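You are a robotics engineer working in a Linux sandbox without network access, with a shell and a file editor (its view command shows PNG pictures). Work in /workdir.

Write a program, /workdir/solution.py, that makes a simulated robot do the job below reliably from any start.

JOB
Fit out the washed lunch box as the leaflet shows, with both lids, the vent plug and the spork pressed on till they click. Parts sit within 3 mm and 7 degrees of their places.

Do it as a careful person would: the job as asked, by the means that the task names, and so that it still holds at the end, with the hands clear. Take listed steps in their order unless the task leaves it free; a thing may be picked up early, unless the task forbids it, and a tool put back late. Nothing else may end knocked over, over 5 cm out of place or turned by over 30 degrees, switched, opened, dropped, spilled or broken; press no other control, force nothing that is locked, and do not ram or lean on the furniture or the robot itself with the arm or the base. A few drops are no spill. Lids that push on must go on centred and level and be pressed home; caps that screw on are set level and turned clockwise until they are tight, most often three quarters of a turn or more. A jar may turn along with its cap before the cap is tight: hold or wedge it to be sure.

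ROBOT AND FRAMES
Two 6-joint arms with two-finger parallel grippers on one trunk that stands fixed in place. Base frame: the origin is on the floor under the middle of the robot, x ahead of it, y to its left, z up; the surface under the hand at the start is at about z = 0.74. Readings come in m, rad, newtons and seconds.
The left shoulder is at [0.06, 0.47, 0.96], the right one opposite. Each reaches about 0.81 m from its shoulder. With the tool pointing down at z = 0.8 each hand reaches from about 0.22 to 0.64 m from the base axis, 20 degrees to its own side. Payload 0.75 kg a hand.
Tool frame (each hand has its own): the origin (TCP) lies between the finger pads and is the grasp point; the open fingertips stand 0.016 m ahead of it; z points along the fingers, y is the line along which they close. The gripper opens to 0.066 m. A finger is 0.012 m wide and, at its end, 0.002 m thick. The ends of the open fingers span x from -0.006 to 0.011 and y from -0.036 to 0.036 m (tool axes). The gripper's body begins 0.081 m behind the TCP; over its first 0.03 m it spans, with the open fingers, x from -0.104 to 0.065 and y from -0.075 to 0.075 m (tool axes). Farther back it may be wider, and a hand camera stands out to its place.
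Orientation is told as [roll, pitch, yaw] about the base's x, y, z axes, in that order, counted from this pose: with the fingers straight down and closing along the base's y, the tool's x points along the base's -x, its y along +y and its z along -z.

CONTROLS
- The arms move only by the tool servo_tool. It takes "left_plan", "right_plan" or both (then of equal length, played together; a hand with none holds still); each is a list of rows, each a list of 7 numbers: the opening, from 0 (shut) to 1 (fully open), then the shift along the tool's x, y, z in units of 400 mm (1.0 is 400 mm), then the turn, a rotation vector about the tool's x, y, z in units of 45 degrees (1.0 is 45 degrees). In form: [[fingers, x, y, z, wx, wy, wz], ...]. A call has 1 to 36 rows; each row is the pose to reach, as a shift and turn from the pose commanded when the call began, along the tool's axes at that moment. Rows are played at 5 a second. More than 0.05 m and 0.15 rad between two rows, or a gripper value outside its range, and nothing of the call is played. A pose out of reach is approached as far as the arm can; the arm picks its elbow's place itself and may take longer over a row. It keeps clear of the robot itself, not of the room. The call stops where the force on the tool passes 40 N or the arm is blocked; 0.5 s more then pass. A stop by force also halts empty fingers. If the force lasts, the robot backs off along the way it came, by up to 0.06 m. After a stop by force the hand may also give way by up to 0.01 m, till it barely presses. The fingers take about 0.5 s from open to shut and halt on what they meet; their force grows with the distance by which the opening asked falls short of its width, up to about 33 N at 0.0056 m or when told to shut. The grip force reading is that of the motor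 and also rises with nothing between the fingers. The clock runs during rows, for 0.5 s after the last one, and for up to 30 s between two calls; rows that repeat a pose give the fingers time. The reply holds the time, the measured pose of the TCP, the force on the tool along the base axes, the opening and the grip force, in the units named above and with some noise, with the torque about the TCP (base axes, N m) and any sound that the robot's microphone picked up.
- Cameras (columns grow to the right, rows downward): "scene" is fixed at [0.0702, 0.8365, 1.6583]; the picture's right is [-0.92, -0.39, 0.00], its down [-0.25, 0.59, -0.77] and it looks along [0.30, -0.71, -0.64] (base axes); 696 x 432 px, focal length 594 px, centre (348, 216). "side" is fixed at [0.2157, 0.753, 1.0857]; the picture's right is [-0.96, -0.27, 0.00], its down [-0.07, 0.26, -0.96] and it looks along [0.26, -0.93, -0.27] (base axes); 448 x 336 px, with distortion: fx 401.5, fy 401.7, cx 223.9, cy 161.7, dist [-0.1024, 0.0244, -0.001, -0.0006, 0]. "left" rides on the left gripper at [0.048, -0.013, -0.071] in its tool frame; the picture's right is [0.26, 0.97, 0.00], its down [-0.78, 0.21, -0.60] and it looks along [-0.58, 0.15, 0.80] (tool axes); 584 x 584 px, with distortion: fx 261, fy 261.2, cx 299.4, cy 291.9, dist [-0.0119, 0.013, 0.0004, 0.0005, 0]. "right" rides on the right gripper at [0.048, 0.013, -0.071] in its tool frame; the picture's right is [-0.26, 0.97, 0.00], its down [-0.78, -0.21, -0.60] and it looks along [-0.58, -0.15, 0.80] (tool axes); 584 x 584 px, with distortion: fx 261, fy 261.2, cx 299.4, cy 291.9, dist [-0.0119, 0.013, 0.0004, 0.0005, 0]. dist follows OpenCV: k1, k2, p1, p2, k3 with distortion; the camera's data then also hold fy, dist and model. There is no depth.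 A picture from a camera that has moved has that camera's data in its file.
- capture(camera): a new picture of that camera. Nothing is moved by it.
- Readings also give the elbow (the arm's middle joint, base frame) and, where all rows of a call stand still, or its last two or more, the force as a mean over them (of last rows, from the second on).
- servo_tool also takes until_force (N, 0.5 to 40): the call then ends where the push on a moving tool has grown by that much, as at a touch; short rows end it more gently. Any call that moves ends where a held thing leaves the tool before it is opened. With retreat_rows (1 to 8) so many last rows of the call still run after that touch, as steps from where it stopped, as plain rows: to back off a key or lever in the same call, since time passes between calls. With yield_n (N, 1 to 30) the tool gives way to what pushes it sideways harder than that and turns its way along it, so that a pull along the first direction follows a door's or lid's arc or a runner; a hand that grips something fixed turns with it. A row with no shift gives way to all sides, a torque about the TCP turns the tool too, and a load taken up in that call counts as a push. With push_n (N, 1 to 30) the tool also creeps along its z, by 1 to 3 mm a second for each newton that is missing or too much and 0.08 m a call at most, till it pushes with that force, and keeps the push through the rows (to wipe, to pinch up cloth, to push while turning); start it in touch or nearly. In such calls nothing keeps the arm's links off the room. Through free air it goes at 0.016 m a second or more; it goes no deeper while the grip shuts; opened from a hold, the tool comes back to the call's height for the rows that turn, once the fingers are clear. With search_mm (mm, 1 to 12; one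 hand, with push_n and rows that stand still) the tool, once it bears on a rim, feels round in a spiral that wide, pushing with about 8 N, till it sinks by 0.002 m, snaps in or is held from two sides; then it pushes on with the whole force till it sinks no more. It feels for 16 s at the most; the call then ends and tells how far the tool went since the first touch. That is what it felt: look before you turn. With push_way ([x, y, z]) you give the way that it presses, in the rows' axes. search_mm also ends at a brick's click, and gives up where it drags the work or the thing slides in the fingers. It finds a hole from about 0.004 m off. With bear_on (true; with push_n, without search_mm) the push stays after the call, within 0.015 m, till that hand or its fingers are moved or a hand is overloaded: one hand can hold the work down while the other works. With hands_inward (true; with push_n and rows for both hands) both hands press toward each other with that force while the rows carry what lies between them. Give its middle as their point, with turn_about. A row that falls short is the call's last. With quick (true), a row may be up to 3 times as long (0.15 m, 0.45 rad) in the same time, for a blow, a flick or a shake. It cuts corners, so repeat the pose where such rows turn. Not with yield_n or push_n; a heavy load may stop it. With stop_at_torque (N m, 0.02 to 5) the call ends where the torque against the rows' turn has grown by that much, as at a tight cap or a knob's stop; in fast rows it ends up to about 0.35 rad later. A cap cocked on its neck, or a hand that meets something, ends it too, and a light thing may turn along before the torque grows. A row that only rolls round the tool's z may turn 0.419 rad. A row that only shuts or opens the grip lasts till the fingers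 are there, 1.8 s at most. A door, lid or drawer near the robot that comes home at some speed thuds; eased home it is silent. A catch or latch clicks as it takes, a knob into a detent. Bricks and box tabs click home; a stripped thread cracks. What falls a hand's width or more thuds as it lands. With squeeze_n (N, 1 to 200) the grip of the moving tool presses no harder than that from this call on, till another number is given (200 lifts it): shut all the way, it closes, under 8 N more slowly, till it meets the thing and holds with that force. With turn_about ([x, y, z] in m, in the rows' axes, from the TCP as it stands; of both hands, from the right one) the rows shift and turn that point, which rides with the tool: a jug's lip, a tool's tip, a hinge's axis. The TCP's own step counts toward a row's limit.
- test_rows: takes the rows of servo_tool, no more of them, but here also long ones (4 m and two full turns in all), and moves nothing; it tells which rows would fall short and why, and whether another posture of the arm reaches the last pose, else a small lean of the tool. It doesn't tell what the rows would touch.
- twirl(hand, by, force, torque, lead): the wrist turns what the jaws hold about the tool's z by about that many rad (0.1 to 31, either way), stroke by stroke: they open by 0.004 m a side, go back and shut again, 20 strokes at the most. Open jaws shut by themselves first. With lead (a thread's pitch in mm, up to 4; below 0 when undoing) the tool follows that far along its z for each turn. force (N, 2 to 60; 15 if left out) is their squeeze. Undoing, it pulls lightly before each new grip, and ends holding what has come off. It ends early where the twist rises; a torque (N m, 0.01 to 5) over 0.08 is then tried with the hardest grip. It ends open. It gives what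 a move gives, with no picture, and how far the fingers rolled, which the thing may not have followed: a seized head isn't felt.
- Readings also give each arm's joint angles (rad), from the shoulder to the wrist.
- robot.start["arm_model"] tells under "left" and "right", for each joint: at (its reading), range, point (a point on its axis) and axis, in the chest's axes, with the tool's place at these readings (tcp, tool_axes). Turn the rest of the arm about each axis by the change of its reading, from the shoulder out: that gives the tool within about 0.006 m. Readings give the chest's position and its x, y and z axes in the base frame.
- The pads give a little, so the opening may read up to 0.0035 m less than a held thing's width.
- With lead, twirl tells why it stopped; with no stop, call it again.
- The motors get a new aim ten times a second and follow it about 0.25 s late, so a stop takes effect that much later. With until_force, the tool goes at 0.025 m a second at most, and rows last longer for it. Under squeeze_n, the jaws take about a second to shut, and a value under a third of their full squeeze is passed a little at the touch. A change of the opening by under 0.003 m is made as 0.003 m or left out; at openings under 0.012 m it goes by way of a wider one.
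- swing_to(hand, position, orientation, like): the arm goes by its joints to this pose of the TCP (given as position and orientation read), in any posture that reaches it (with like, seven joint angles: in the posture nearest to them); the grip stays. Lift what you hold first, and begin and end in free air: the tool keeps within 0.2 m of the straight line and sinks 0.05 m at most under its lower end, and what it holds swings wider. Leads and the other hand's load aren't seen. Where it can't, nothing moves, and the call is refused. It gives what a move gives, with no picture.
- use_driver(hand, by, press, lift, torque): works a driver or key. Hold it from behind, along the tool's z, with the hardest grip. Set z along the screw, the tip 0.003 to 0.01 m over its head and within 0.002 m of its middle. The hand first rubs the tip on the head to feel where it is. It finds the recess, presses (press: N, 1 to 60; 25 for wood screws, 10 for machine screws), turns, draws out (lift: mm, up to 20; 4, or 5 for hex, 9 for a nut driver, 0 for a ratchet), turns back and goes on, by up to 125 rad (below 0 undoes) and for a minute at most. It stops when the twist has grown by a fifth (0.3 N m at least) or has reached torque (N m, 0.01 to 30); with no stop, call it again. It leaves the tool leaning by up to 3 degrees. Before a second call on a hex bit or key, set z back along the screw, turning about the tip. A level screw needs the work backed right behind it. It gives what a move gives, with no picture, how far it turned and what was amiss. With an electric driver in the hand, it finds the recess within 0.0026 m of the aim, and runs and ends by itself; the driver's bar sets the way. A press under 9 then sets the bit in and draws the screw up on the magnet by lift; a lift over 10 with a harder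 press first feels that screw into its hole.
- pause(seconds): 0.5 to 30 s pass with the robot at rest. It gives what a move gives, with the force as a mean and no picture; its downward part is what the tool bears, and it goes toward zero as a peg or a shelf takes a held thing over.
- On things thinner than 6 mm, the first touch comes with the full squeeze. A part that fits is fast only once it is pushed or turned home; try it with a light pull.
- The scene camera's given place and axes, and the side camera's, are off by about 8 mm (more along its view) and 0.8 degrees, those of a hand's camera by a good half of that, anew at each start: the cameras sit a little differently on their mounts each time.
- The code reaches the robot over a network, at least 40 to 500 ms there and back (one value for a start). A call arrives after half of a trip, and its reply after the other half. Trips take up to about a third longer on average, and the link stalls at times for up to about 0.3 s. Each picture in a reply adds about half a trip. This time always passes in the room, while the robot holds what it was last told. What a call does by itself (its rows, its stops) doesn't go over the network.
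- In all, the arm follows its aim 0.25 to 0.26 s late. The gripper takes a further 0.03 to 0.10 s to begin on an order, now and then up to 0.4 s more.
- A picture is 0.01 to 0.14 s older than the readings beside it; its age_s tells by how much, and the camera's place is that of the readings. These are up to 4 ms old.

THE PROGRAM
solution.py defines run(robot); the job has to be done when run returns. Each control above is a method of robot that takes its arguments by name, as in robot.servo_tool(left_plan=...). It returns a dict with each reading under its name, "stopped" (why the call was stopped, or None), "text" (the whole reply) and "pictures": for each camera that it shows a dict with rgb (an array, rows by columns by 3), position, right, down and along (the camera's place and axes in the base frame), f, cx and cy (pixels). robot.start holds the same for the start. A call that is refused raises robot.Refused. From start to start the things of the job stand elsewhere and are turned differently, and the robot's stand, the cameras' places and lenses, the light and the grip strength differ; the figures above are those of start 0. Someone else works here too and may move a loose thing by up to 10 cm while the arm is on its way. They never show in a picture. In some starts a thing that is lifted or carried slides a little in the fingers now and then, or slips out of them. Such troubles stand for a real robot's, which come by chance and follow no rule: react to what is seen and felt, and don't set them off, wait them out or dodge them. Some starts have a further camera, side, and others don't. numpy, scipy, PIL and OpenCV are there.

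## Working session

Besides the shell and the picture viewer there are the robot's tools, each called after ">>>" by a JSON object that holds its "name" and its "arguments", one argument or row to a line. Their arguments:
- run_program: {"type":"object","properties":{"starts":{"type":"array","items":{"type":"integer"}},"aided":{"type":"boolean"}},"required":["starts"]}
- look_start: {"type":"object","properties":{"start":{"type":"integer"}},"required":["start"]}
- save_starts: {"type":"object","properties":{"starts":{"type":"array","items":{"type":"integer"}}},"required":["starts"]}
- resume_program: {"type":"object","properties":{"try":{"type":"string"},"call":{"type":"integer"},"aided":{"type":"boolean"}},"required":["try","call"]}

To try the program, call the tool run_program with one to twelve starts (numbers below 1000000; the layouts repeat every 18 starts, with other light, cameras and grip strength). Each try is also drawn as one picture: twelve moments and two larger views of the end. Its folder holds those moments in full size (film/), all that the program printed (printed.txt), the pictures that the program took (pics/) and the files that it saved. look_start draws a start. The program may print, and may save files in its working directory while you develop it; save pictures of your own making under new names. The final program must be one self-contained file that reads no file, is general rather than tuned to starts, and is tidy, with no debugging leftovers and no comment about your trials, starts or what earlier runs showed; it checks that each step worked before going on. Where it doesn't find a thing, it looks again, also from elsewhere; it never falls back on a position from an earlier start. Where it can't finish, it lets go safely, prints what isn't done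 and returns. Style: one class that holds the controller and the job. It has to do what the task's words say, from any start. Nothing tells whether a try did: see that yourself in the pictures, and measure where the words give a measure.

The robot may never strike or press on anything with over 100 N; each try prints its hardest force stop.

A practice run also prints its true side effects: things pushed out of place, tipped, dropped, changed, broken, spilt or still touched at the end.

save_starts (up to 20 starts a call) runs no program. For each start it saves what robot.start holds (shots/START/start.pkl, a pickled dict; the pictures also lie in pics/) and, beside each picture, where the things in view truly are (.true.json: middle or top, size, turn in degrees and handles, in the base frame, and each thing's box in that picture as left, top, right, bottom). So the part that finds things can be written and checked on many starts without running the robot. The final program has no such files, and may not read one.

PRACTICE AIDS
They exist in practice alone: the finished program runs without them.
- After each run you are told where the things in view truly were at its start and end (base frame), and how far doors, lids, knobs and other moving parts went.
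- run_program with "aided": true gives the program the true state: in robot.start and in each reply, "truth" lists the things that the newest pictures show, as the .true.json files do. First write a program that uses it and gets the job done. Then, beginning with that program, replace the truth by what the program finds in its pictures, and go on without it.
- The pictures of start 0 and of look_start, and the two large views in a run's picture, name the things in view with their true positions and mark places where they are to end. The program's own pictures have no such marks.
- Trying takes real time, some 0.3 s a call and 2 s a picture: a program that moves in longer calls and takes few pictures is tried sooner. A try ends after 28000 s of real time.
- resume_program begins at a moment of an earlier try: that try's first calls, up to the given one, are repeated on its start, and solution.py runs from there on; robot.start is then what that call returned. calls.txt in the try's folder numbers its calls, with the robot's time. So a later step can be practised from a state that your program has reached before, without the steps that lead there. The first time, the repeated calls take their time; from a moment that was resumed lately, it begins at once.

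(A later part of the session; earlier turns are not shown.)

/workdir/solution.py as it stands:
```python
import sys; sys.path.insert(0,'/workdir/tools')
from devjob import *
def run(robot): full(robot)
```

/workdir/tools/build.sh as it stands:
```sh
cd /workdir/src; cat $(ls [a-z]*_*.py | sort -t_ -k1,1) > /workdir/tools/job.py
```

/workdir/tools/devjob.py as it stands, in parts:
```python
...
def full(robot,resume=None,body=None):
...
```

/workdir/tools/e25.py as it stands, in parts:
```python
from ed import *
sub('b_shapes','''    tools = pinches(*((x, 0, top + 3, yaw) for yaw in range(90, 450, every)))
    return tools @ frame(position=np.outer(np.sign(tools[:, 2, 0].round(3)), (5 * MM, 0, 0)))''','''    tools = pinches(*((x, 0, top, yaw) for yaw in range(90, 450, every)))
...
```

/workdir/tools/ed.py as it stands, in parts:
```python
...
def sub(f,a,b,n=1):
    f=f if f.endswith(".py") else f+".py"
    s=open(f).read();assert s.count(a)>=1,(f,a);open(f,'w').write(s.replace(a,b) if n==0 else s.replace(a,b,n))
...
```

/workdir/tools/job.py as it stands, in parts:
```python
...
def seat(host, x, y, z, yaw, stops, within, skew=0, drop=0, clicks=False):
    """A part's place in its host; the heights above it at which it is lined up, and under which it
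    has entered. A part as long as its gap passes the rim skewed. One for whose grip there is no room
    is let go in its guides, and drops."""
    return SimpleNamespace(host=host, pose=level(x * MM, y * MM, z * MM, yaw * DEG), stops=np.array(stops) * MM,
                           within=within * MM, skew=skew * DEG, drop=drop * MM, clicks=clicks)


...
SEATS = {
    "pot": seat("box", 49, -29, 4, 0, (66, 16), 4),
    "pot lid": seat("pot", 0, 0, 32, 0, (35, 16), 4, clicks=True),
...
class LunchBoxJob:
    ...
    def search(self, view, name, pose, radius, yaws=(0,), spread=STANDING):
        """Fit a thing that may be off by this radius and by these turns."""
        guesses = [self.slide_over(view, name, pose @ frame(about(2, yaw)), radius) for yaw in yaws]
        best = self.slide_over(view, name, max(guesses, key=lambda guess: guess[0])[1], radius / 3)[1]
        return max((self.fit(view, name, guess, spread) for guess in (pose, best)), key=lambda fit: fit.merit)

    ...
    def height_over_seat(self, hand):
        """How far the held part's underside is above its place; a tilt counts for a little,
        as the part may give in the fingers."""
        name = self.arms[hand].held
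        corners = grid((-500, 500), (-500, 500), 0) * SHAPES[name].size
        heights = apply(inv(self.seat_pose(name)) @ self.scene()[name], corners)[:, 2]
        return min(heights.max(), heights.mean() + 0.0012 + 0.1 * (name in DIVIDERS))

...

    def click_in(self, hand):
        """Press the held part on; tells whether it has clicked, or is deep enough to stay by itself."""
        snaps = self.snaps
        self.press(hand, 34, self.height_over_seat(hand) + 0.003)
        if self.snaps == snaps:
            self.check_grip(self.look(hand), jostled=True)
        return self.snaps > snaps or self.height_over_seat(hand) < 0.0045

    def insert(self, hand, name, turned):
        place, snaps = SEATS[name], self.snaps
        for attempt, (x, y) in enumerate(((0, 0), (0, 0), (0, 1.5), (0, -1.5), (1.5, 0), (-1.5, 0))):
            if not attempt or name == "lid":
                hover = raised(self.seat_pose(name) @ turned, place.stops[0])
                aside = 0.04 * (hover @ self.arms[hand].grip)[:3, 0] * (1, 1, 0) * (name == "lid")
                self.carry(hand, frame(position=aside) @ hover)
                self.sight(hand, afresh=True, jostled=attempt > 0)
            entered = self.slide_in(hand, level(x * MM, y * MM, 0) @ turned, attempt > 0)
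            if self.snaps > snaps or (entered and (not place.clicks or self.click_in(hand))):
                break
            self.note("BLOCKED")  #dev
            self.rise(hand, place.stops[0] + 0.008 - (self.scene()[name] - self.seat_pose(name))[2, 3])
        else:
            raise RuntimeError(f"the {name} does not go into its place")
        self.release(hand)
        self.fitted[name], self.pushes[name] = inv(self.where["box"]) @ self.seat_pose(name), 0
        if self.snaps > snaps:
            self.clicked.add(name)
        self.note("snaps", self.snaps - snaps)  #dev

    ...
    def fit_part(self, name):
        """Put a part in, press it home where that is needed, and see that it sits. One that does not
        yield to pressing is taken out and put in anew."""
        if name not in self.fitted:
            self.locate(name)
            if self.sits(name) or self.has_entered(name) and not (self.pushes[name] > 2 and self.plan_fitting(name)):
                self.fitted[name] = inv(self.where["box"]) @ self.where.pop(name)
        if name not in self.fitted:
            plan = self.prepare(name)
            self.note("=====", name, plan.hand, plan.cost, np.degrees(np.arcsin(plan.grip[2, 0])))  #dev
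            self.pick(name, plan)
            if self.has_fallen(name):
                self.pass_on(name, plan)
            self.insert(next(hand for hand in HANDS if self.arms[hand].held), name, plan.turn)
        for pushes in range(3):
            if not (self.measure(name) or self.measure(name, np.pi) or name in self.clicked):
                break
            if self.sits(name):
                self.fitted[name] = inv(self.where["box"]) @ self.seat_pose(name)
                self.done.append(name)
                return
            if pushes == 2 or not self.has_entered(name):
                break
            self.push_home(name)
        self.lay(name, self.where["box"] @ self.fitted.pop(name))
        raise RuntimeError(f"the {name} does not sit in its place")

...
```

View /workdir/view/a.png

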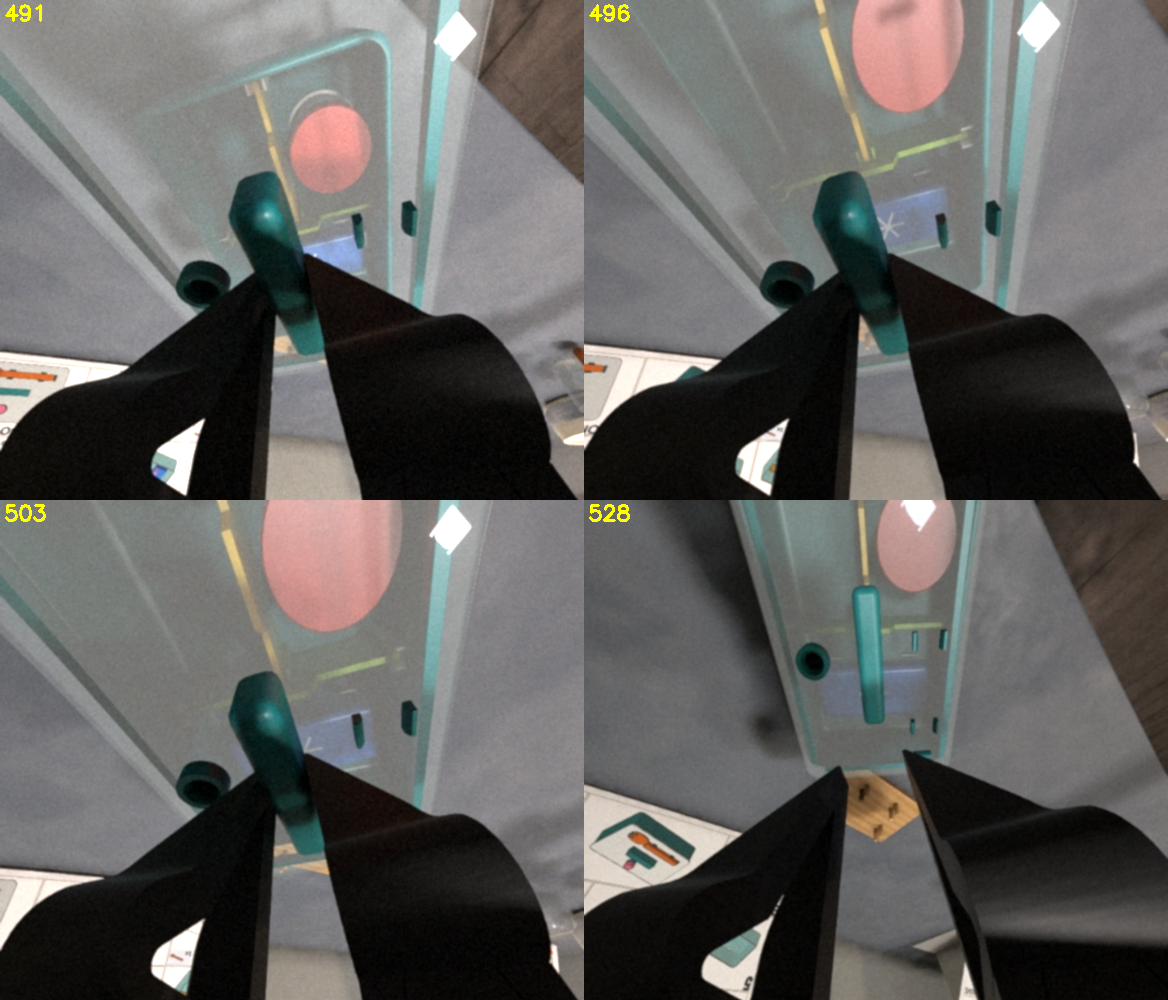

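```bash
cd /workdir/tools; cat > s1.py <<'E'
import re,glob,sys
name=sys.argv[1]
for f in sorted(f for r in sys.argv[2:] for f in glob.glob(f'../runs/{r}_*/full.txt')):
    cur=None;out=[]
    for l in open(f):
        m=re.search(r'===== (.*?) (left|right)',l)
        if m: cur=m.group(1)
        if l.startswith('MARK'): cur=None
        if cur!=name: continue
        if 'veiled' in l: w=l.replace('[',' ').replace(']',' ').split();out.append('v%s(%s,%s)'%(w[3],w[4],w[5]))
        if 'sunk' in l: out.append('S'+l.split('sunk')[1].split()[0]);last=None
        if 'press' in l: last=l.split(',')[-1].strip(' ]\n')
        if 'heard' in l and 'snap' in l: out.append('SNAP@%s'%last)
        if 'BLOCKED' in l: out.append('B')
        if 'snaps 0' in l: out.append('NO')
    print(f.split('/')[2][-2:],' '.join(out))
E
python s1.py lid 043 045 047
```

```text
21 v0.84(2.3,0.) v0.51(0.9,0.4) S1.79 SNAP@17.0
22 v0.88(0.3,0.6) v0.91(-0.,-0.1) S2.42 SNAP@9.4
23 v0.94(-0.4,-3.) v0.93(0.1,-0.2) S1.91 SNAP@21.4
24 v0.83(-0.5,-0.8) v0.84(-0.1,0.2) S1.52 SNAP@None
25 v0.92(-0.3,-0.2) v0.91(-0.,-0.3) S0.66 SNAP@21.4
26 v0.85(-0.9,1.1) v0.78(-0.,-0.2) S1.47 SNAP@14.6
27 v0.98(1.4,-1.5) v0.9(-0.1,0.1) S1.46 SNAP@17.3
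28 v0.91(1.2,0.6) v0.74(-0.,-0.1) S2.21 SNAP@15.7
29 v0.92(-1.6,2.1) v0.93(0.8,0.2) S1.29 SNAP@14.2
30 v0.69(-1.8,0.) v0.9(1.3,-0.) S2.29 SNAP@22.6
31 v0.81(0.3,0.2) v0.97(-0.,0.3) S0.8 SNAP@21.6
32 v0.95(-0.7,-0.3) v0.88(-0.,-0.) S3.51 SNAP@25.3
33 v0.87(0.3,0.2) v0.95(0.4,0.4) S2.44 SNAP@20.0
34 v0.95(0.1,0.8) v0.87(1.3,-0.3) S3.08 SNAP@27.2
35 v0.8(0.7,-0.1) v0.91(0.,-0.4) S2.05 SNAP@19.0
36 v0.8(-2.2,-0.1) v0.89(-0.7,0.2) S1.38 SNAP@25.3
37 v0.98(1.3,0.1) v0.96(0.,-0.7) S2.57 SNAP@15.5
38 v0.94(-0.6,0.7) v0.89(-0.,-0.4) S2.13 SNAP@19.4
39 v0.88(1.9,0.4) v0.8(-0.,-0.4) S2.64 SNAP@14.8
40 v0.96(-1.7,1.4) v0.94(0.,-0.5) S2.19 SNAP@18.1
41 v0.98(1.4,-3.) v0.95(-0.5,-0.3) S1.93 SNAP@26.6
42 v0.8(0.4,-0.5) v0.83(-0.,0.4) S2.07 SNAP@25.9
43 v0.95(0.8,-0.7) v0.97(-0.1,-0.1) S1.77 SNAP@25.2
44 v0.83(0.,0.9) v0.89(-0.,-0.2) S2.28 SNAP@11.3
45 v0.94(-1.5,2.1) S1.99 SNAP@19.5
46 v0.62(-2.3,1.1) v0.68(1.6,0.4) S3.35 NO v0.83(6.7,2.3) v0.7(0.9,0.1) S1.61 SNAP@20.6
47 v0.88(0.1,0.1) v0.74(0.2,0.4) S4.77 B v0.93(-0.,0.2) v0.76(-0.5,0.1) S1.63 SNAP@21.4
48 v0.93(1.3,-0.9) v0.73(-0.,0.5) S2.62 SNAP@16.2
49 v0.92(0.5,0.4) v0.9(-0.,0.) S1.55 SNAP@19.5
50 v0.96(-1.7,0.) v0.96(-0.,0.7) S2.34 SNAP@21.9
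```

```bash
cd /workdir/tools; for n in "pot lid" plug spork; do echo "== $n"; python s1.py "$n" 043 045 047 | tr '\n' '|'; echo; done; for n in pot "long divider" "short divider" "ice pack"; do echo "== $n"; python s1.py "$n" 043 045 047 | sed 's/ NO//' | tr '\n' '|'; echo; done
```

```text
== pot lid
21 S1.75 SNAP@23.7|22 S0.54 SNAP@11.8|23 S1.16 SNAP@25.9|24 S1.0 SNAP@20.6|25 S0.1 SNAP@12.9|26 S1.25 SNAP@24.8|27 S2.42 SNAP@16.3|28 S1.02 SNAP@9.5|29 S2.82 SNAP@None|30 S0.81 SNAP@13.9|31 S0.99 SNAP@23.8|32 S1.46 SNAP@23.9|33 S0.85 SNAP@None|34 SNAP@15.3 S-0.43|35 S1.36 SNAP@12.2|36 S1.08 SNAP@None|37 S1.75 SNAP@14.9|38 S0.35 SNAP@17.4|39 S1.52 SNAP@13.8|40 S0.96 SNAP@18.9|41 S0.47 SNAP@None|42 SNAP@12.6 S2.84|43 S0.42 SNAP@10.5|44 S1.11 SNAP@19.8|45 S3.2 SNAP@20.7|46 S0.56 SNAP@19.8|47 S1.63 SNAP@11.5|48 S0.61 SNAP@13.1|49 S2.36 SNAP@25.3|50 S1.1 SNAP@13.0|
== plug
21 |22 S2.62 SNAP@21.9|23 S3.62 SNAP@15.5|24 S4.48 SNAP@19.0|25 S3.92 SNAP@13.4|26 S4.37 SNAP@23.8|27 S4.17 SNAP@17.8|28 S3.84 SNAP@12.6|29 S2.99 SNAP@10.0|30 S4.38 SNAP@18.9|31 S3.44 SNAP@11.1|32 S3.78 SNAP@22.6|33 S6.35 SNAP@27.3|34 S3.48 SNAP@12.2|35 S2.35 SNAP@14.0|36 S3.48 SNAP@10.3|37 S4.44 SNAP@17.8|38 S5.16 B S4.42 NO|39 S4.48 SNAP@11.4|40 S2.68 SNAP@13.9|41 S4.79 SNAP@18.7|42 S4.01 SNAP@16.6|43 S4.08 SNAP@11.0|44 S6.95 SNAP@18.4|45 S4.69 SNAP@17.5|46 S5.69 SNAP@18.0|47 S3.97 SNAP@12.4|48 S4.57 SNAP@21.8|49 S4.17 SNAP@18.7|50 S6.99 SNAP@12.5|
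== spork
21 |22 S5.38 B S4.86 SNAP@15.6|23 S1.73 SNAP@24.8|24 S1.61 SNAP@23.1|25 S1.66 SNAP@None|26 S3.25 SNAP@14.6|27 S3.07 SNAP@15.4|28 S4.71 SNAP@21.1|29 S0.86 SNAP@18.0|30 S2.86 SNAP@20.9|31 S2.39 SNAP@22.8|32 S2.38 SNAP@22.4|33 S2.27 SNAP@20.5|34 S2.13 SNAP@19.1|35 S2.26 SNAP@17.9|36 S2.16 SNAP@10.0|37 S2.75 SNAP@16.1|38 |39 S2.27 SNAP@22.2|40 S1.47 SNAP@16.2|41 S2.2 SNAP@16.4|42 S1.35 SNAP@17.1|43 S1.36 SNAP@None|44 S1.71 SNAP@19.6|45 S1.58 SNAP@18.8|46 S2.75 SNAP@14.1|47 S2.59 SNAP@21.6|48 S3.02 SNAP@None|49 S2.48 SNAP@None|50 S4.17 SNAP@15.4|
== pot
21 S10.27 B S10.32 B S4.51 B S10.55 B S10.16 B S2.94|22 S1.73|23 S9.52 B S9.74 B S9.46 B S9.78 B S9.93 B S9.79 B S9.74 B S9.93 B S2.74|24 S1.37|25 S0.9|26 S1.97|27 S1.11|28 S1.48|29 S0.97|30 S1.2|31 S1.45|32 S1.31|33 S1.09|34 S1.03|35 S1.73|36 S1.97|37 S1.17|38 S1.03|39 S1.72|40 S0.7|41 S1.36|42 S1.69|43 S1.55|44 S1.65|45 S4.47 B S4.88 B S5.47 B S4.46 B S2.33|46 S1.34|47 S1.93|48 S1.56|49 S1.04|50 S1.42|
== long divider
21 S9.34|22 S8.93|23 S10.64|24 S9.74|25 S10.56|26 S10.34|27 S41.5 B S42.16 B S41.86 B S9.0|28 S11.33|29 S9.94|30 S9.97|31 S9.67|32 S16.16|33 S10.79|34 S11.05|35 S9.98|36 S9.37|37 S10.96|38 S10.06|39 S9.69|40 S10.39|41 S8.84|42 S10.72|43 S10.08|44 S10.83|45 S11.0|46 S11.37|47 S9.09|48 S9.92|49 S8.04|50 S9.07|
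== short divider
21 S14.47|22 S14.6|23 S12.99|24 S12.86|25 S12.41|26 S14.01|27 S14.46|28 S13.48|29 S12.2|30 S12.19|31 S14.71|32 S13.27|33 S12.56|34 S12.61|35 S13.85|36 S13.45|37 S12.38|38 S12.77|39 S14.94|40 S11.49|41 S13.06|42 S13.31|43 S13.23|44 S15.02|45 S11.36|46 S14.27|47 S15.24|48 S12.38|49 S14.47|50 S14.42|
== ice pack
21 S6.95 B S3.31|22 S1.57|23 S1.05|24 S0.53|25 S0.66|26 S0.29|27 S1.24|28 S-0.13|29 S0.83|30 S0.72|31 S0.01|32 S1.41|33 S1.46|34 S0.13|35 S0.95|36 S0.75|37 S1.58|38 S0.01|39 S0.91|40 S0.69|41 S0.89|42 S0.42|43 S1.58|44 S0.69|45 S-1.1|46 S0.65|47 S2.11|48 S-0.0|49 S0.16|50 S0.8|
```

```bash
cd /workdir; sed -n '/===== pot /,/MARK pot /p' runs/047_start45/full.txt | grep -vE "lowered" | sed -n '/closed/,$p' | cut -c1-130 | awk '/down/{d=$0;next} {if(/grip|other/&&d){print d;d=""} print}' | head -70
```

```text
[209] closed 37.0 [ 0.1 -0.  -0.2] 0.13 33.2
[211] grip pot 117 0.81 [ 0.5 -0.   0.7  0.1  0.7 -0.1] 0.38 
[213] grip pot 124 0.86 [ 0.  -0.1 -0.3  0.  -0.2 -0. ] 0.35 
[213] track box 216 0.87 [ 1.1  0.4 -5.2  1.2  0.4 -0. ] [0.1 0.1 0.2 0.2 0.1 0.1] 0.64 
[216]     down [ 0.8  0.6  1.   0.9 -1.  -0. ] [0.0, -0.6, 1.0]
[217] grip pot 124 0.86 [-0.  -0.  -0.2 -0.  -0.2  0. ] 0.39 
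[217] track box 228 0.92 [ 0.8 -0.7  1.  -0.2 -0.2 -0. ] [0.1 0.1 0.2 0.1 0.1 0. ] 0.25 
[217] line up 66.0 [ 0.1 -0.1  2.3  0.7 -0.8 -0.1]
[221]     down [-0.7 -1.  -0.2  0.4 -0.5 -0. ] [-0.8, 1.2, 0.8]
[224] grip pot 136 0.94 [ 0.1 -0.1 -0.3  0.1 -0.1 -0. ] 0.49 
[224] track box 198 0.98 [-0.2 -0.1  0.2 -0.  -0.1  0. ] [0.1 0.1 0.3 0.1 0.2 0. ] 0.14 
[224] line up 16.0 [-0.3  0.4  0.2  0.5 -0.4 -0. ]
[230]     down [ -0.1   1.7 -12.2   0.7  -0.2   0. ] [-2.5, 4.5, 10.2]
[231] grip pot 133 0.92 [ 0.5 -0.2  1.4  0.1  0.5 -0. ] 0.44 
[231] sunk 4.47 [ 0.1 -1.7  4.2 -0.7  0.2 -0. ]
[231] BLOCKED
[234]     down [-0.3  0.2  0.7  0.7 -0.2  0.1] [1.1, -1.0, 1.5]
[235] grip pot 122 0.84 [ 0.5 -0.2  1.5  0.   0.7 -0. ] 0.36 
[235] track box 233 0.94 [ 0.9  0.9 -0.3 -0.   0.1  0. ] [0.1 0.1 0.2 0.1 0.1 0. ] 0.29 
[235] line up 66.0 [ 0.6 -0.7  0.3  0.8 -0.1  0.1]
[239]     down [ 0.2  0.1  0.2  0.9 -0.1  0.2] [1.1, -0.6, 0.0]
[240] grip pot 134 0.93 [ 0.6 -0.2  1.4 -0.   0.6 -0. ] 0.49 
[240] track box 206 0.99 [ 0.5 -0.2  0.4 -0.  -0.2 -0. ] [0.1 0.1 0.2 0.1 0.2 0. ] 0.29 
[240] line up 16.0 [-0.  -0.3  0.8  0.7 -0.1  0.1]
[245]     down [ -1.    0.9 -12.4   1.1   0.3  -0.5] [-0.5, 2.1, 9.5]
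[246] grip pot 134 0.92 [ 0.5 -0.2  1.5  0.   0.6 -0. ] 0.47 
[246] sunk 4.88 [ 1.  -0.9  4.4 -1.1 -0.3  0.5]
[246] BLOCKED
[248]     down [ 0.4  0.5 -1.8  1.5  0.6 -0. ] [-0.3, -1.1, 1.5]
[249] grip pot 119 0.83 [ 0.4 -0.2  1.6  0.   0.8 -0. ] 0.36 
[249] track box 228 0.93 [ 0.   1.6 -0.3  0.1  0.2  0.3] [0.1 0.1 0.2 0.1 0.1 0. ] 0.39 
[249] line up 66.0 [ 2.3  0.2 -2.3  1.7  0.5  0.3]
[256]     down [-0.3 -0.6 -1.   1.6  0.5 -0.2] [0.8, -0.4, 1.3]
[257] grip pot 133 0.92 [ 0.5 -0.2  1.4  0.   0.7 -0. ] 0.51 
[257] track box 215 0.99 [ 0.3 -0.6  0.2  0.  -0.3 -0. ] [0.1 0.1 0.2 0.1 0.2 0. ] 0.28 
[257] line up 16.0 [-1.  -0.9 -0.6  1.3  0.5 -0.2]
[266]     down [ -0.2   1.8 -12.6   1.9   0.8   0.3] [-2.0, 2.5, 10.1]
[267] grip pot 136 0.94 [ 0.4 -0.2  1.6 -0.   0.7  0. ] 0.46 
[267] sunk 5.47 [ 0.2 -1.8  4.6 -1.9 -0.8 -0.3]
[267] BLOCKED
[272]     down [ 1.1  0.6 -0.4  1.6  0.6 -0. ] [-0.5, 1.6, 1.0]
[273] grip pot 121 0.83 [ 0.4 -0.1  1.7 -0.   0.9  0. ] 0.4 
[273] track box 212 0.97 [ 0.8  1.9  0.3 -0.   0.3  0.6] [0.1 0.1 0.2 0.1 0.1 0.1] 0.1 
[273] line up 66.0 [ 4.3 -0.3  1.3  1.9 -0.3  0.6]
[276] grip pot 122 0.85 [-0.1  0.   0.2 -0.1  0.2 -0. ] 0.41 
[276] track box 220 0.92 [-0.3 -0.3 -0.3 -0.1  0.1 -0. ] [0.1 0.1 0.2 0.1 0.1 0. ] 0.23 
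[276] line up 66.0 [0.  0.4 2.3 2.4 0.2 0.1]
[281]     down [-0.7  0.7  1.3  2.6  0.4 -0. ] [0.8, -0.8, 1.3]
[283] grip pot 138 0.96 [ 0.  -0.   0.1 -0.1  0.1  0. ] 0.52 
[283] track box 213 0.99 [ 0.5 -0.1 -0.1 -0.  -0.3 -0. ] [0.1 0.1 0.2 0.1 0.2 0. ] 0.31 
[283] line up 16.0 [-0.5 -1.1  2.6  2.2  0.4 -0.1]
[294]     down [ -0.6   1.7 -11.3   2.7   0.8   0.1] [-1.5, 3.7, 7.5]
[295] grip pot 137 0.95 [-0.  -0.   0.2 -0.1  0.1  0. ] 0.45 
[295] sunk 4.46 [ 0.6 -1.7  3.3 -2.7 -0.8 -0.1]
[295] BLOCKED
[299]     down [-0.1  0.3 -0.8  0.1  0.2 -0.1] [-0.5, 0.2, 0.8]
[300] grip pot 127 0.88 [-0.1  0.1  0.3 -0.2  0.2  0. ] 0.43 
[300] track box 233 0.94 [ 0.4  0.3 -0.3  0.1  0.3 -0. ] [0.1 0.1 0.2 0.1 0.1 0.1] 0.42 
[300] line up 66.0 [ 0.2 -0.2 -1.5  0.4  0.1 -0.1]
[308]     down [-0.5  0.6 -1.9  0.5  0.3 -0.2] [0.2, 0.6, 1.2]
[309] grip pot 134 0.94 [-0.  -0.   0.2 -0.1  0.2  0. ] 0.51 
[309] track box 185 0.94 [-0.  -0.4  0.6 -0.1 -0.2  0. ] [0.1 0.2 0.3 0.1 0.2 0. ] 0.1 
[309] line up 16.0 [-0.9  0.7 -1.1  0.3  0.3 -0.2]
[317]     down [  0.1   0.5 -10.2   0.2   0.1  -0.3] [-1.9, 2.1, 8.7]
[318] grip pot 132 0.92 [-0.1 -0.   0.3  0.   0.2  0. ] 0.48 
[318] sunk 2.33 [-0.1 -0.5  2.2 -0.2 -0.1  0.3]
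[321] snaps 0
[323] track box 218 0.99 [ 1.2  0.6 -0.1 -0.1 -0.   0.4] [0.2 0.2 0.4 0.3 0.2 0.1] 0.03 
[323] measure pot 108 0.81 108 0.81 [ 0.4  0.1  1.5  0.1 -0.1  0.1] [0.1 0.2 0.3 0.2 0.2 1.5]
MARK pot 324
```

```bash
cd /workdir; cp -r src src_ctx11; cd tools; cat > e120.py <<'E'
from ed import *
sub('b_shapes','"pot": seat("box", 49, -29, 4, 0, (66, 16), 4),','"pot": seat("box", 49, -29, 4, 0, (66, 16), 6.5),')
sub('f_hand','''    def click_in(self, hand):
        """Press the held part on; tells whether it has clicked, or is deep enough to stay by itself."""''','''    def click_in(self, hand, retried):
        """Press the held part on; tells whether it has clicked, or after a retry is at least deep
        enough to stay by itself."""''')
sub('f_hand','return self.snaps > snaps or self.height_over_seat(hand) < 0.0045','return self.snaps > snaps or (retried and self.height_over_seat(hand) < 0.0045)')
sub('f_hand','self.click_in(hand))):','self.click_in(hand, attempt > 0))):')
sub('g_job','self.pushes[name] > 2','self.pushes[name] > 1')
E
cat ed.py; python e120.py; sh build.sh; cat stub_div.py; ls stub*; grep -h "DROPPED" -A3 ../runs/036_start*/full.txt | cut -c1-220 | head -60
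```

```text
import re,os
os.chdir('/workdir/src')
def sub(f,a,b,n=1):
    f=f if f.endswith(".py") else f+".py"
    s=open(f).read();assert s.count(a)>=1,(f,a);open(f,'w').write(s.replace(a,b) if n==0 else s.replace(a,b,n))
def fn(f,name,new):
    f=f if f.endswith(".py") else f+".py"
    s=open(f).read();m=re.search(r'(    @staticmethod\n)?    def %s\(.*?(?=\n    (?:@staticmethod\n    )?def |\n    # ----|\Z)'%name,s,re.S);assert m,name
    open(f,'w').write(s[:m.start()]+new.strip('\n')+'\n'+s[m.end():] if new else s[:m.start()]+s[m.end()+1:])
import sys; sys.path.insert(0,'/workdir/tools')
from devjob import *
def body(J,T):
    for n in DIVIDERS:
        if n not in J.handled: continue
        for a in range(3):
            try:
                J.let_go();J.fit_part(n);J.stage(n);break
            except RuntimeError as e: print('Setback:',n,e);print('NOW',tinfo(T,n));mark(J,T,'setback')
def run(robot): full(robot,find_mark(robot,'039','036'),body)
stub.py
stub_div.py
stub_res.py
DROPPED long divider row 4 of 23
Setback dropped on purpose
FELL long divider {'centre': [0.447, 0.036, 0.744], 'yaw': -50.0, 'tilt': 90, 'foot_top_z': [0.74, 0.749]} [  92.6 -117.8    0. ]
FELL short divider {'centre': [0.547, 0.127, 0.774], 'yaw': -93.0, 'tilt': 0, 'foot_top_z': [0.75, 0.798]} [ -4.4 -23.7  10. ]
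--
DROPPED short divider row 2 of 39
Setback dropped on purpose
FELL long divider {'centre': [0.447, 0.036, 0.744], 'yaw': -50.0, 'tilt': 90, 'foot_top_z': [0.74, 0.749]} [  92.6 -117.8    0. ]
FELL short divider {'centre': [0.547, 0.126, 0.774], 'yaw': -94.0, 'tilt': 0, 'foot_top_z': [0.75, 0.798]} [ -3.5 -23.7  10. ]
--
DROPPED short divider row 4 of 21
Setback dropped on purpose
FELL long divider {'centre': [0.451, 0.134, 0.774], 'yaw': -71.0, 'tilt': 0, 'foot_top_z': [0.75, 0.798]} [ 3.5 20.6 10. ]
FELL short divider {'centre': [0.544, 0.049, 0.748], 'yaw': 168.0, 'tilt': 90, 'foot_top_z': [0.74, 0.755]} [114.8  79.7   0. ]
--
DROPPED long divider row 4 of 11
Setback dropped on purpose
FELL long divider {'centre': [0.424, 0.129, 0.765], 'yaw': -71.0, 'tilt': 61, 'foot_top_z': [0.75, 0.781]} [-0.8 -6.5 10. ]
FELL short divider {'centre': [0.544, 0.049, 0.748], 'yaw': 168.0, 'tilt': 90, 'foot_top_z': [0.74, 0.755]} [114.8  79.7   0. ]
--
DROPPED long divider row 4 of 12
Setback dropped on purpose
FELL long divider {'centre': [0.448, 0.132, 0.744], 'yaw': -65.0, 'tilt': 90, 'foot_top_z': [0.74, 0.749]} [-11.  -90.7   0. ]
FELL short divider {'centre': [0.507, 0.151, 0.774], 'yaw': -66.0, 'tilt': 0, 'foot_top_z': [0.75, 0.798]} [ -3.8 -29.1  10. ]
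--
DROPPED short divider row 6 of 23
Setback dropped on purpose
FELL long divider {'centre': [0.449, 0.13, 0.744], 'yaw': -65.0, 'tilt': 90, 'foot_top_z': [0.74, 0.749]} [ -8.8 -90.6   0. ]
FELL short divider {'centre': [0.504, 0.024, 0.741], 'yaw': 74.0, 'tilt': 90, 'foot_top_z': [0.74, 0.743]} [110.5 -84.6   0. ]
--
DROPPED short divider row 8 of 11
Setback dropped on purpose
FELL long divider {'centre': [0.556, 0.185, 0.774], 'yaw': -82.0, 'tilt': 0, 'foot_top_z': [0.75, 0.798]} [ 0.5 23.4 10. ]
FELL short divider {'centre': [0.484, 0.154, 0.748], 'yaw': 96.0, 'tilt': 106, 'foot_top_z': [0.74, 0.756]} [ 21.8 -52.    0. ]
--
DROPPED long divider row 8 of 33
Setback dropped on purpose
FELL long divider {'centre': [0.549, 0.151, 0.768], 'yaw': -107.0, 'tilt': 52, 'foot_top_z': [0.75, 0.787]} [33.3 12.1 10. ]
FELL short divider {'centre': [0.483, 0.154, 0.748], 'yaw': 96.0, 'tilt': 105, 'foot_top_z': [0.74, 0.756]} [ 21.7 -53.    0. ]
--
DROPPED long divider row 4 of 25
Setback dropped on purpose
FELL long divider {'centre': [0.49, 0.068, 0.754], 'yaw': 31.0, 'tilt': 90, 'foot_top_z': [0.75, 0.759]} [-6.4 31.9 10. ]
FELL short divider {'centre': [0.431, 0.054, 0.774], 'yaw': -77.0, 'tilt': 0, 'foot_top_z': [0.75, 0.798]} [ -5.6 -28.7  10. ]
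--
DROPPED short divider row 6 of 7
Setback dropped on purpose
FELL long divider {'centre': [0.49, 0.068, 0.754], 'yaw': 31.0, 'tilt': 90, 'foot_top_z': [0.75, 0.759]} [-6.4 31.9 10. ]
FELL short divider {'centre': [0.313, 0.015, 0.745], 'yaw': -68.0, 'tilt': 90, 'foot_top_z': [0.744, 0.747]} [   6.7 -152.4    4. ]
--
DROPPED long divider row 7 of 25
Setback dropped on purpose
FELL long divider {'centre': [0.525, 0.037, 0.744], 'yaw': -64.0, 'tilt': 90, 'foot_top_z': [0.74, 0.749]} [-128.2   -7.5    0. ]
FELL short divider {'centre': [0.522, 0.17, 0.774], 'yaw': -100.0, 'tilt': 0, 'foot_top_z': [0.75, 0.798]} [ 2.2 19.  10. ]
--
DROPPED short divider row 4 of 12
Setback dropped on purpose
FELL long divider {'centre': [0.525, 0.037, 0.744], 'yaw': -64.0, 'tilt': 90, 'foot_top_z': [0.74, 0.749]} [-128.2   -7.5    0. ]
FELL short divider {'centre': [0.527, 0.151, 0.774], 'yaw': -87.0, 'tilt': 0, 'foot_top_z': [0.75, 0.798]} [-15.6  10.7  10. ]
```

```bash
cd /workdir; cp tools/stub_div.py solution.py; for s in 15 11 6 13 9; do echo $s $(grep -E "MARK" runs/036_start$s/full.txt | tr '\n' ' '); done
```

```text
15 MARK arrange 111 MARK dropped long divider 135 MARK dropped short divider 156
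11 MARK arrange 136 MARK dropped long divider 160 MARK dropped short divider 184
6 MARK arrange 118 MARK dropped long divider 140 MARK dropped short divider 161
13 MARK arrange 178 MARK dropped short divider 202 MARK dropped long divider 225
9 MARK arrange 190 MARK dropped long divider 213 MARK dropped short divider 236
```

>>> {"name": "resume_program", "arguments": {
  "try": "036_start11",
  "call": 160,
  "aided": true
}}

```text
start 11: the program ran to its end; ended at 375 s after 79 calls; force stops 0; side effects: none; picture: runs/048_start11/film.png
truly, at the start (base frame, m): lunch box middle [0.454, -0.072, 0.77], turned -85.0 degrees; dressing pot middle [0.332, -0.114, 0.76], turned 94.0 degrees; long divider middle [0.587, 0.125, 0.774], turned -93.0 degrees; short divider middle [0.546, 0.127, 0.774], turned -93.0 degrees; ice pack middle [0.469, 0.274, 0.751], turned 145.0 degrees; dressing pot lid middle [0.303, -0.017, 0.746], turned 175.0 degrees; lunch box lid middle [0.519, -0.356, 0.757], turned 103.0 degrees; vent plug middle [0.485, -0.201, 0.75], turned -23.0 degrees; spork middle [0.351, -0.24, 0.757], turned -94.0 degrees; spork rest middle [0.352, -0.235, 0.746], turned -94.0 degrees
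truly, at the end (base frame, m): lunch box middle [0.32, 0.032, 0.77], turned 91.0 degrees; dressing pot middle [0.332, -0.114, 0.76], turned 94.0 degrees; long divider middle [0.321, 0.043, 0.768], turned -179.0 degrees; short divider middle [0.547, 0.127, 0.774], turned -93.0 degrees; ice pack middle [0.469, 0.274, 0.751], turned 145.0 degrees; dressing pot lid middle [0.298, 0.207, 0.746], turned -172.0 degrees; lunch box lid middle [0.519, -0.356, 0.757], turned 103.0 degrees; spork middle [0.351, -0.24, 0.757], turned -94.0 degrees; spork rest middle [0.352, -0.235, 0.746], turned -94.0 degrees; juice jug middle [0.37, 0.557, 0.774], turned -90.0 degrees; peg rack middle [0.569, 0.125, 0.755], turned -93.0 degrees; dust cover middle [0.545, 0.575, 0.778], turned -90.0 degrees; juicer motor base middle [0.48, 0.775, 0.779], turned -90.0 degrees; leaflet middle [0.779, -0.027, 0.873], turned -100.0 degrees
```

>>> {"name": "resume_program", "arguments": {
  "try": "036_start9",
  "call": 213,
  "aided": true
}}

```text
start 9: the program ran to its end; ended at 450 s after 80 calls; force stops 0; side effects: none; picture: runs/049_start9/film.png
truly, at the start (base frame, m): lunch box middle [0.534, -0.117, 0.77], turned 108.0 degrees; dressing pot middle [0.287, 0.053, 0.76], turned -167.0 degrees; long divider middle [0.561, 0.163, 0.774], turned -100.0 degrees; short divider middle [0.521, 0.17, 0.774], turned -100.0 degrees; ice pack middle [0.437, 0.318, 0.751], turned 79.0 degrees; dressing pot lid middle [0.438, 0.069, 0.746], turned 35.0 degrees; lunch box lid middle [0.505, -0.392, 0.757], turned -172.0 degrees; vent plug middle [0.348, 0.009, 0.75], turned -65.0 degrees; spork middle [0.342, -0.241, 0.757], turned -93.0 degrees; peg rack middle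 [0.543, 0.166, 0.755], turned -100.0 degrees; spork rest middle [0.342, -0.236, 0.746], turned -93.0 degrees
truly, at the end (base frame, m): lunch box middle [0.324, 0.028, 0.77], turned -89.0 degrees; dressing pot middle [0.285, 0.202, 0.76], turned -150.0 degrees; long divider middle [0.324, 0.017, 0.768], turned 1.0 degrees; short divider middle [0.522, 0.17, 0.774], turned -100.0 degrees; ice pack middle [0.437, 0.318, 0.751], turned 79.0 degrees; dressing pot lid middle [0.438, 0.069, 0.746], turned 35.0 degrees; lunch box lid middle [0.505, -0.392, 0.757], turned -172.0 degrees; vent plug middle [0.384, 0.202, 0.75], turned -56.0 degrees; spork middle [0.342, -0.241, 0.757], turned -93.0 degrees; spork rest middle [0.342, -0.236, 0.746], turned -93.0 degrees; juice jug middle [0.37, 0.557, 0.774], turned -90.0 degrees; dust cover middle [0.545, 0.575, 0.778], turned -90.0 degrees; peg rack middle [0.544, 0.166, 0.755], turned -100.0 degrees; leaflet middle [0.797, -0.017, 0.873], turned -99.0 degrees
```

>>> {"name": "resume_program", "arguments": {
  "try": "036_start6",
  "call": 140,
  "aided": true
}}

```text
start 6: the program ran to its end; ended at 336 s after 76 calls; force stops 0; side effects: none; picture: runs/050_start6/film.png
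truly, at the start (base frame, m): lunch box middle [0.543, -0.138, 0.77], turned -93.0 degrees; dressing pot middle [0.378, -0.136, 0.76], turned -16.0 degrees; long divider middle [0.471, 0.063, 0.774], turned -77.0 degrees; short divider middle [0.431, 0.054, 0.774], turned -77.0 degrees; ice pack middle [0.499, 0.191, 0.751], turned -76.0 degrees; dressing pot lid middle [0.34, 0.125, 0.746], turned 79.0 degrees; lunch box lid middle [0.503, -0.37, 0.757], turned -64.0 degrees; vent plug middle [0.278, -0.292, 0.75], turned -103.0 degrees; spork middle [0.364, -0.382, 0.757], turned -94.0 degrees; peg rack middle [0.452, 0.058, 0.755], turned -77.0 degrees; spork rest middle [0.364, -0.377, 0.746], turned -94.0 degrees
truly, at the end (base frame, m): lunch box middle [0.329, -0.017, 0.77], turned 90.0 degrees; dressing pot middle [0.374, -0.196, 0.76], turned -19.0 degrees; long divider middle [0.328, -0.006, 0.768], turned 180.0 degrees; short divider middle [0.431, 0.054, 0.774], turned -77.0 degrees; ice pack middle [0.499, 0.191, 0.751], turned -76.0 degrees; dressing pot lid middle [0.34, 0.125, 0.746], turned 79.0 degrees; lunch box lid middle [0.503, -0.37, 0.757], turned -64.0 degrees; vent plug middle [0.278, -0.292, 0.75], turned -103.0 degrees; spork middle [0.364, -0.382, 0.757], turned -94.0 degrees; peg rack middle [0.452, 0.058, 0.755], turned -77.0 degrees; spork rest middle [0.364, -0.377, 0.746], turned -94.0 degrees; leaflet middle [0.783, -0.199, 0.873], turned -85.0 degrees
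```

>>> {"name": "resume_program", "arguments": {
  "try": "036_start13",
  "call": 202,
  "aided": true
}}

```text
start 13: the program ran to its end; ended at 430 s after 88 calls; force stops 0; side effects: none; picture: runs/051_start13/film.png
truly, at the start (base frame, m): lunch box middle [0.527, -0.129, 0.77], turned -85.0 degrees; dressing pot middle [0.307, -0.156, 0.76], turned 178.0 degrees; long divider middle [0.451, 0.134, 0.774], turned -71.0 degrees; short divider middle [0.412, 0.12, 0.774], turned -71.0 degrees; ice pack middle [0.364, -0.024, 0.751], turned -110.0 degrees; dressing pot lid middle [0.606, 0.048, 0.746], turned -38.0 degrees; lunch box lid middle [0.638, -0.382, 0.757], turned 9.0 degrees; vent plug middle [0.339, -0.102, 0.75], turned -150.0 degrees; spork middle [0.408, -0.198, 0.757], turned -93.0 degrees; peg rack middle [0.433, 0.128, 0.755], turned -71.0 degrees; spork rest middle [0.408, -0.193, 0.746], turned -93.0 degrees
truly, at the end (base frame, m): lunch box middle [0.362, -0.032, 0.77], turned -180.0 degrees; dressing pot middle [0.307, -0.156, 0.76], turned 178.0 degrees; long divider middle [0.451, 0.134, 0.774], turned -71.0 degrees; short divider middle [0.312, -0.033, 0.768], turned 180.0 degrees; ice pack middle [0.284, 0.135, 0.751], turned 180.0 degrees; dressing pot lid middle [0.607, 0.048, 0.746], turned -39.0 degrees; lunch box lid middle [0.638, -0.382, 0.757], turned 9.0 degrees; vent plug middle [0.301, -0.259, 0.75], turned -155.0 degrees; spork middle [0.408, -0.198, 0.757], turned -93.0 degrees; peg rack middle [0.433, 0.128, 0.755], turned -71.0 degrees; spork rest middle [0.408, -0.193, 0.746], turned -93.0 degrees
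```

>>> {"name": "resume_program", "arguments": {
  "try": "036_start6",
  "call": 161,
  "aided": true
}}

```text
start 6: the program ran to its end; ended at 1113 s after 492 calls; force stops 0; side effects: none; picture: runs/052_start6/film.png
truly, at the start (base frame, m): lunch box middle [0.543, -0.138, 0.77], turned -93.0 degrees; dressing pot middle [0.378, -0.136, 0.76], turned -16.0 degrees; long divider middle [0.471, 0.063, 0.774], turned -77.0 degrees; short divider middle [0.431, 0.054, 0.774], turned -77.0 degrees; ice pack middle [0.499, 0.191, 0.751], turned -76.0 degrees; dressing pot lid middle [0.34, 0.125, 0.746], turned 79.0 degrees; lunch box lid middle [0.503, -0.37, 0.757], turned -64.0 degrees; vent plug middle [0.278, -0.292, 0.75], turned -103.0 degrees; spork middle [0.364, -0.382, 0.757], turned -94.0 degrees; peg rack middle [0.452, 0.058, 0.755], turned -77.0 degrees; spork rest middle [0.364, -0.377, 0.746], turned -94.0 degrees
truly, at the end (base frame, m): lunch box middle [0.542, 0.331, 0.77], turned -147.0 degrees; dressing pot middle [0.374, -0.196, 0.76], turned -19.0 degrees; long divider middle [0.533, 0.325, 0.771], turned -57.0 degrees; short divider middle [0.536, 0.318, 0.745], turned 56.0 degrees; ice pack middle [0.499, 0.191, 0.751], turned -76.0 degrees; dressing pot lid middle [0.34, 0.125, 0.746], turned 79.0 degrees; lunch box lid middle [0.503, -0.37, 0.757], turned -64.0 degrees; vent plug middle [0.278, -0.292, 0.75], turned -103.0 degrees; spork middle [0.364, -0.382, 0.757], turned -94.0 degrees; juice jug middle [0.37, 0.456, 0.774], turned -90.0 degrees; dust cover middle [0.541, 0.479, 0.778], turned -91.0 degrees; spork rest middle [0.364, -0.377, 0.746], turned -94.0 degrees; juicer motor base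 middle [0.48, 0.675, 0.779], turned -90.0 degrees; peg rack middle [0.486, 0.063, 0.755], turned -88.0 degrees; spindle holder middle [0.365, 0.83, 0.75], turned -90.0 degrees
Setback: short divider the fingers do not get down beside the short divider
Setback: short divider the short divider is not to be found
Setback: short divider the short divider is not to be found
```

>>> {"name": "resume_program", "arguments": {
  "try": "036_start13",
  "call": 225,
  "aided": true
}}

```text
start 13: the program ran to its end; ended at 556 s after 156 calls; force stops 0; side effects: none; picture: runs/053_start13/film.png
truly, at the start (base frame, m): lunch box middle [0.527, -0.129, 0.77], turned -85.0 degrees; dressing pot middle [0.307, -0.156, 0.76], turned 178.0 degrees; long divider middle [0.451, 0.134, 0.774], turned -71.0 degrees; short divider middle [0.412, 0.12, 0.774], turned -71.0 degrees; ice pack middle [0.364, -0.024, 0.751], turned -110.0 degrees; dressing pot lid middle [0.606, 0.048, 0.746], turned -38.0 degrees; lunch box lid middle [0.638, -0.382, 0.757], turned 9.0 degrees; vent plug middle [0.339, -0.102, 0.75], turned -150.0 degrees; spork middle [0.408, -0.198, 0.757], turned -93.0 degrees; peg rack middle [0.433, 0.128, 0.755], turned -71.0 degrees; spork rest middle [0.408, -0.193, 0.746], turned -93.0 degrees
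truly, at the end (base frame, m): lunch box middle [0.361, -0.033, 0.77], turned -179.0 degrees; dressing pot middle [0.307, -0.156, 0.76], turned 178.0 degrees; long divider middle [0.35, -0.033, 0.768], turned -89.0 degrees; short divider middle [0.31, -0.034, 0.768], turned -179.0 degrees; ice pack middle [0.284, 0.135, 0.751], turned 180.0 degrees; dressing pot lid middle [0.607, 0.048, 0.746], turned -39.0 degrees; lunch box lid middle [0.638, -0.382, 0.757], turned 9.0 degrees; vent plug middle [0.301, -0.259, 0.75], turned -155.0 degrees; spork middle [0.408, -0.198, 0.757], turned -93.0 degrees; spork rest middle [0.408, -0.193, 0.746], turned -93.0 degrees; peg rack middle [0.436, 0.128, 0.755], turned -71.0 degrees
```

>>> {"name": "resume_program", "arguments": {
  "try": "036_start9",
  "call": 236,
  "aided": true
}}

```text
start 9: the program ran to its end; ended at 556 s after 141 calls; force stops 0; side effects: none; picture: runs/054_start9/film.png
truly, at the start (base frame, m): lunch box middle [0.534, -0.117, 0.77], turned 108.0 degrees; dressing pot middle [0.287, 0.053, 0.76], turned -167.0 degrees; long divider middle [0.561, 0.163, 0.774], turned -100.0 degrees; short divider middle [0.521, 0.17, 0.774], turned -100.0 degrees; ice pack middle [0.437, 0.318, 0.751], turned 79.0 degrees; dressing pot lid middle [0.438, 0.069, 0.746], turned 35.0 degrees; lunch box lid middle [0.505, -0.392, 0.757], turned -172.0 degrees; vent plug middle [0.348, 0.009, 0.75], turned -65.0 degrees; spork middle [0.342, -0.241, 0.757], turned -93.0 degrees; peg rack middle [0.543, 0.166, 0.755], turned -100.0 degrees; spork rest middle [0.342, -0.236, 0.746], turned -93.0 degrees
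truly, at the end (base frame, m): lunch box middle [0.328, 0.028, 0.77], turned -90.0 degrees; dressing pot middle [0.285, 0.202, 0.76], turned -150.0 degrees; long divider middle [0.328, 0.017, 0.768], turned 0.0 degrees; short divider middle [0.328, -0.022, 0.768], turned -90.0 degrees; ice pack middle [0.437, 0.318, 0.751], turned 79.0 degrees; dressing pot lid middle [0.438, 0.069, 0.746], turned 35.0 degrees; lunch box lid middle [0.505, -0.392, 0.757], turned -172.0 degrees; vent plug middle [0.384, 0.202, 0.75], turned -56.0 degrees; spork middle [0.342, -0.241, 0.757], turned -93.0 degrees; spork rest middle [0.342, -0.236, 0.746], turned -93.0 degrees; peg rack middle [0.537, 0.165, 0.755], turned -103.0 degrees
```

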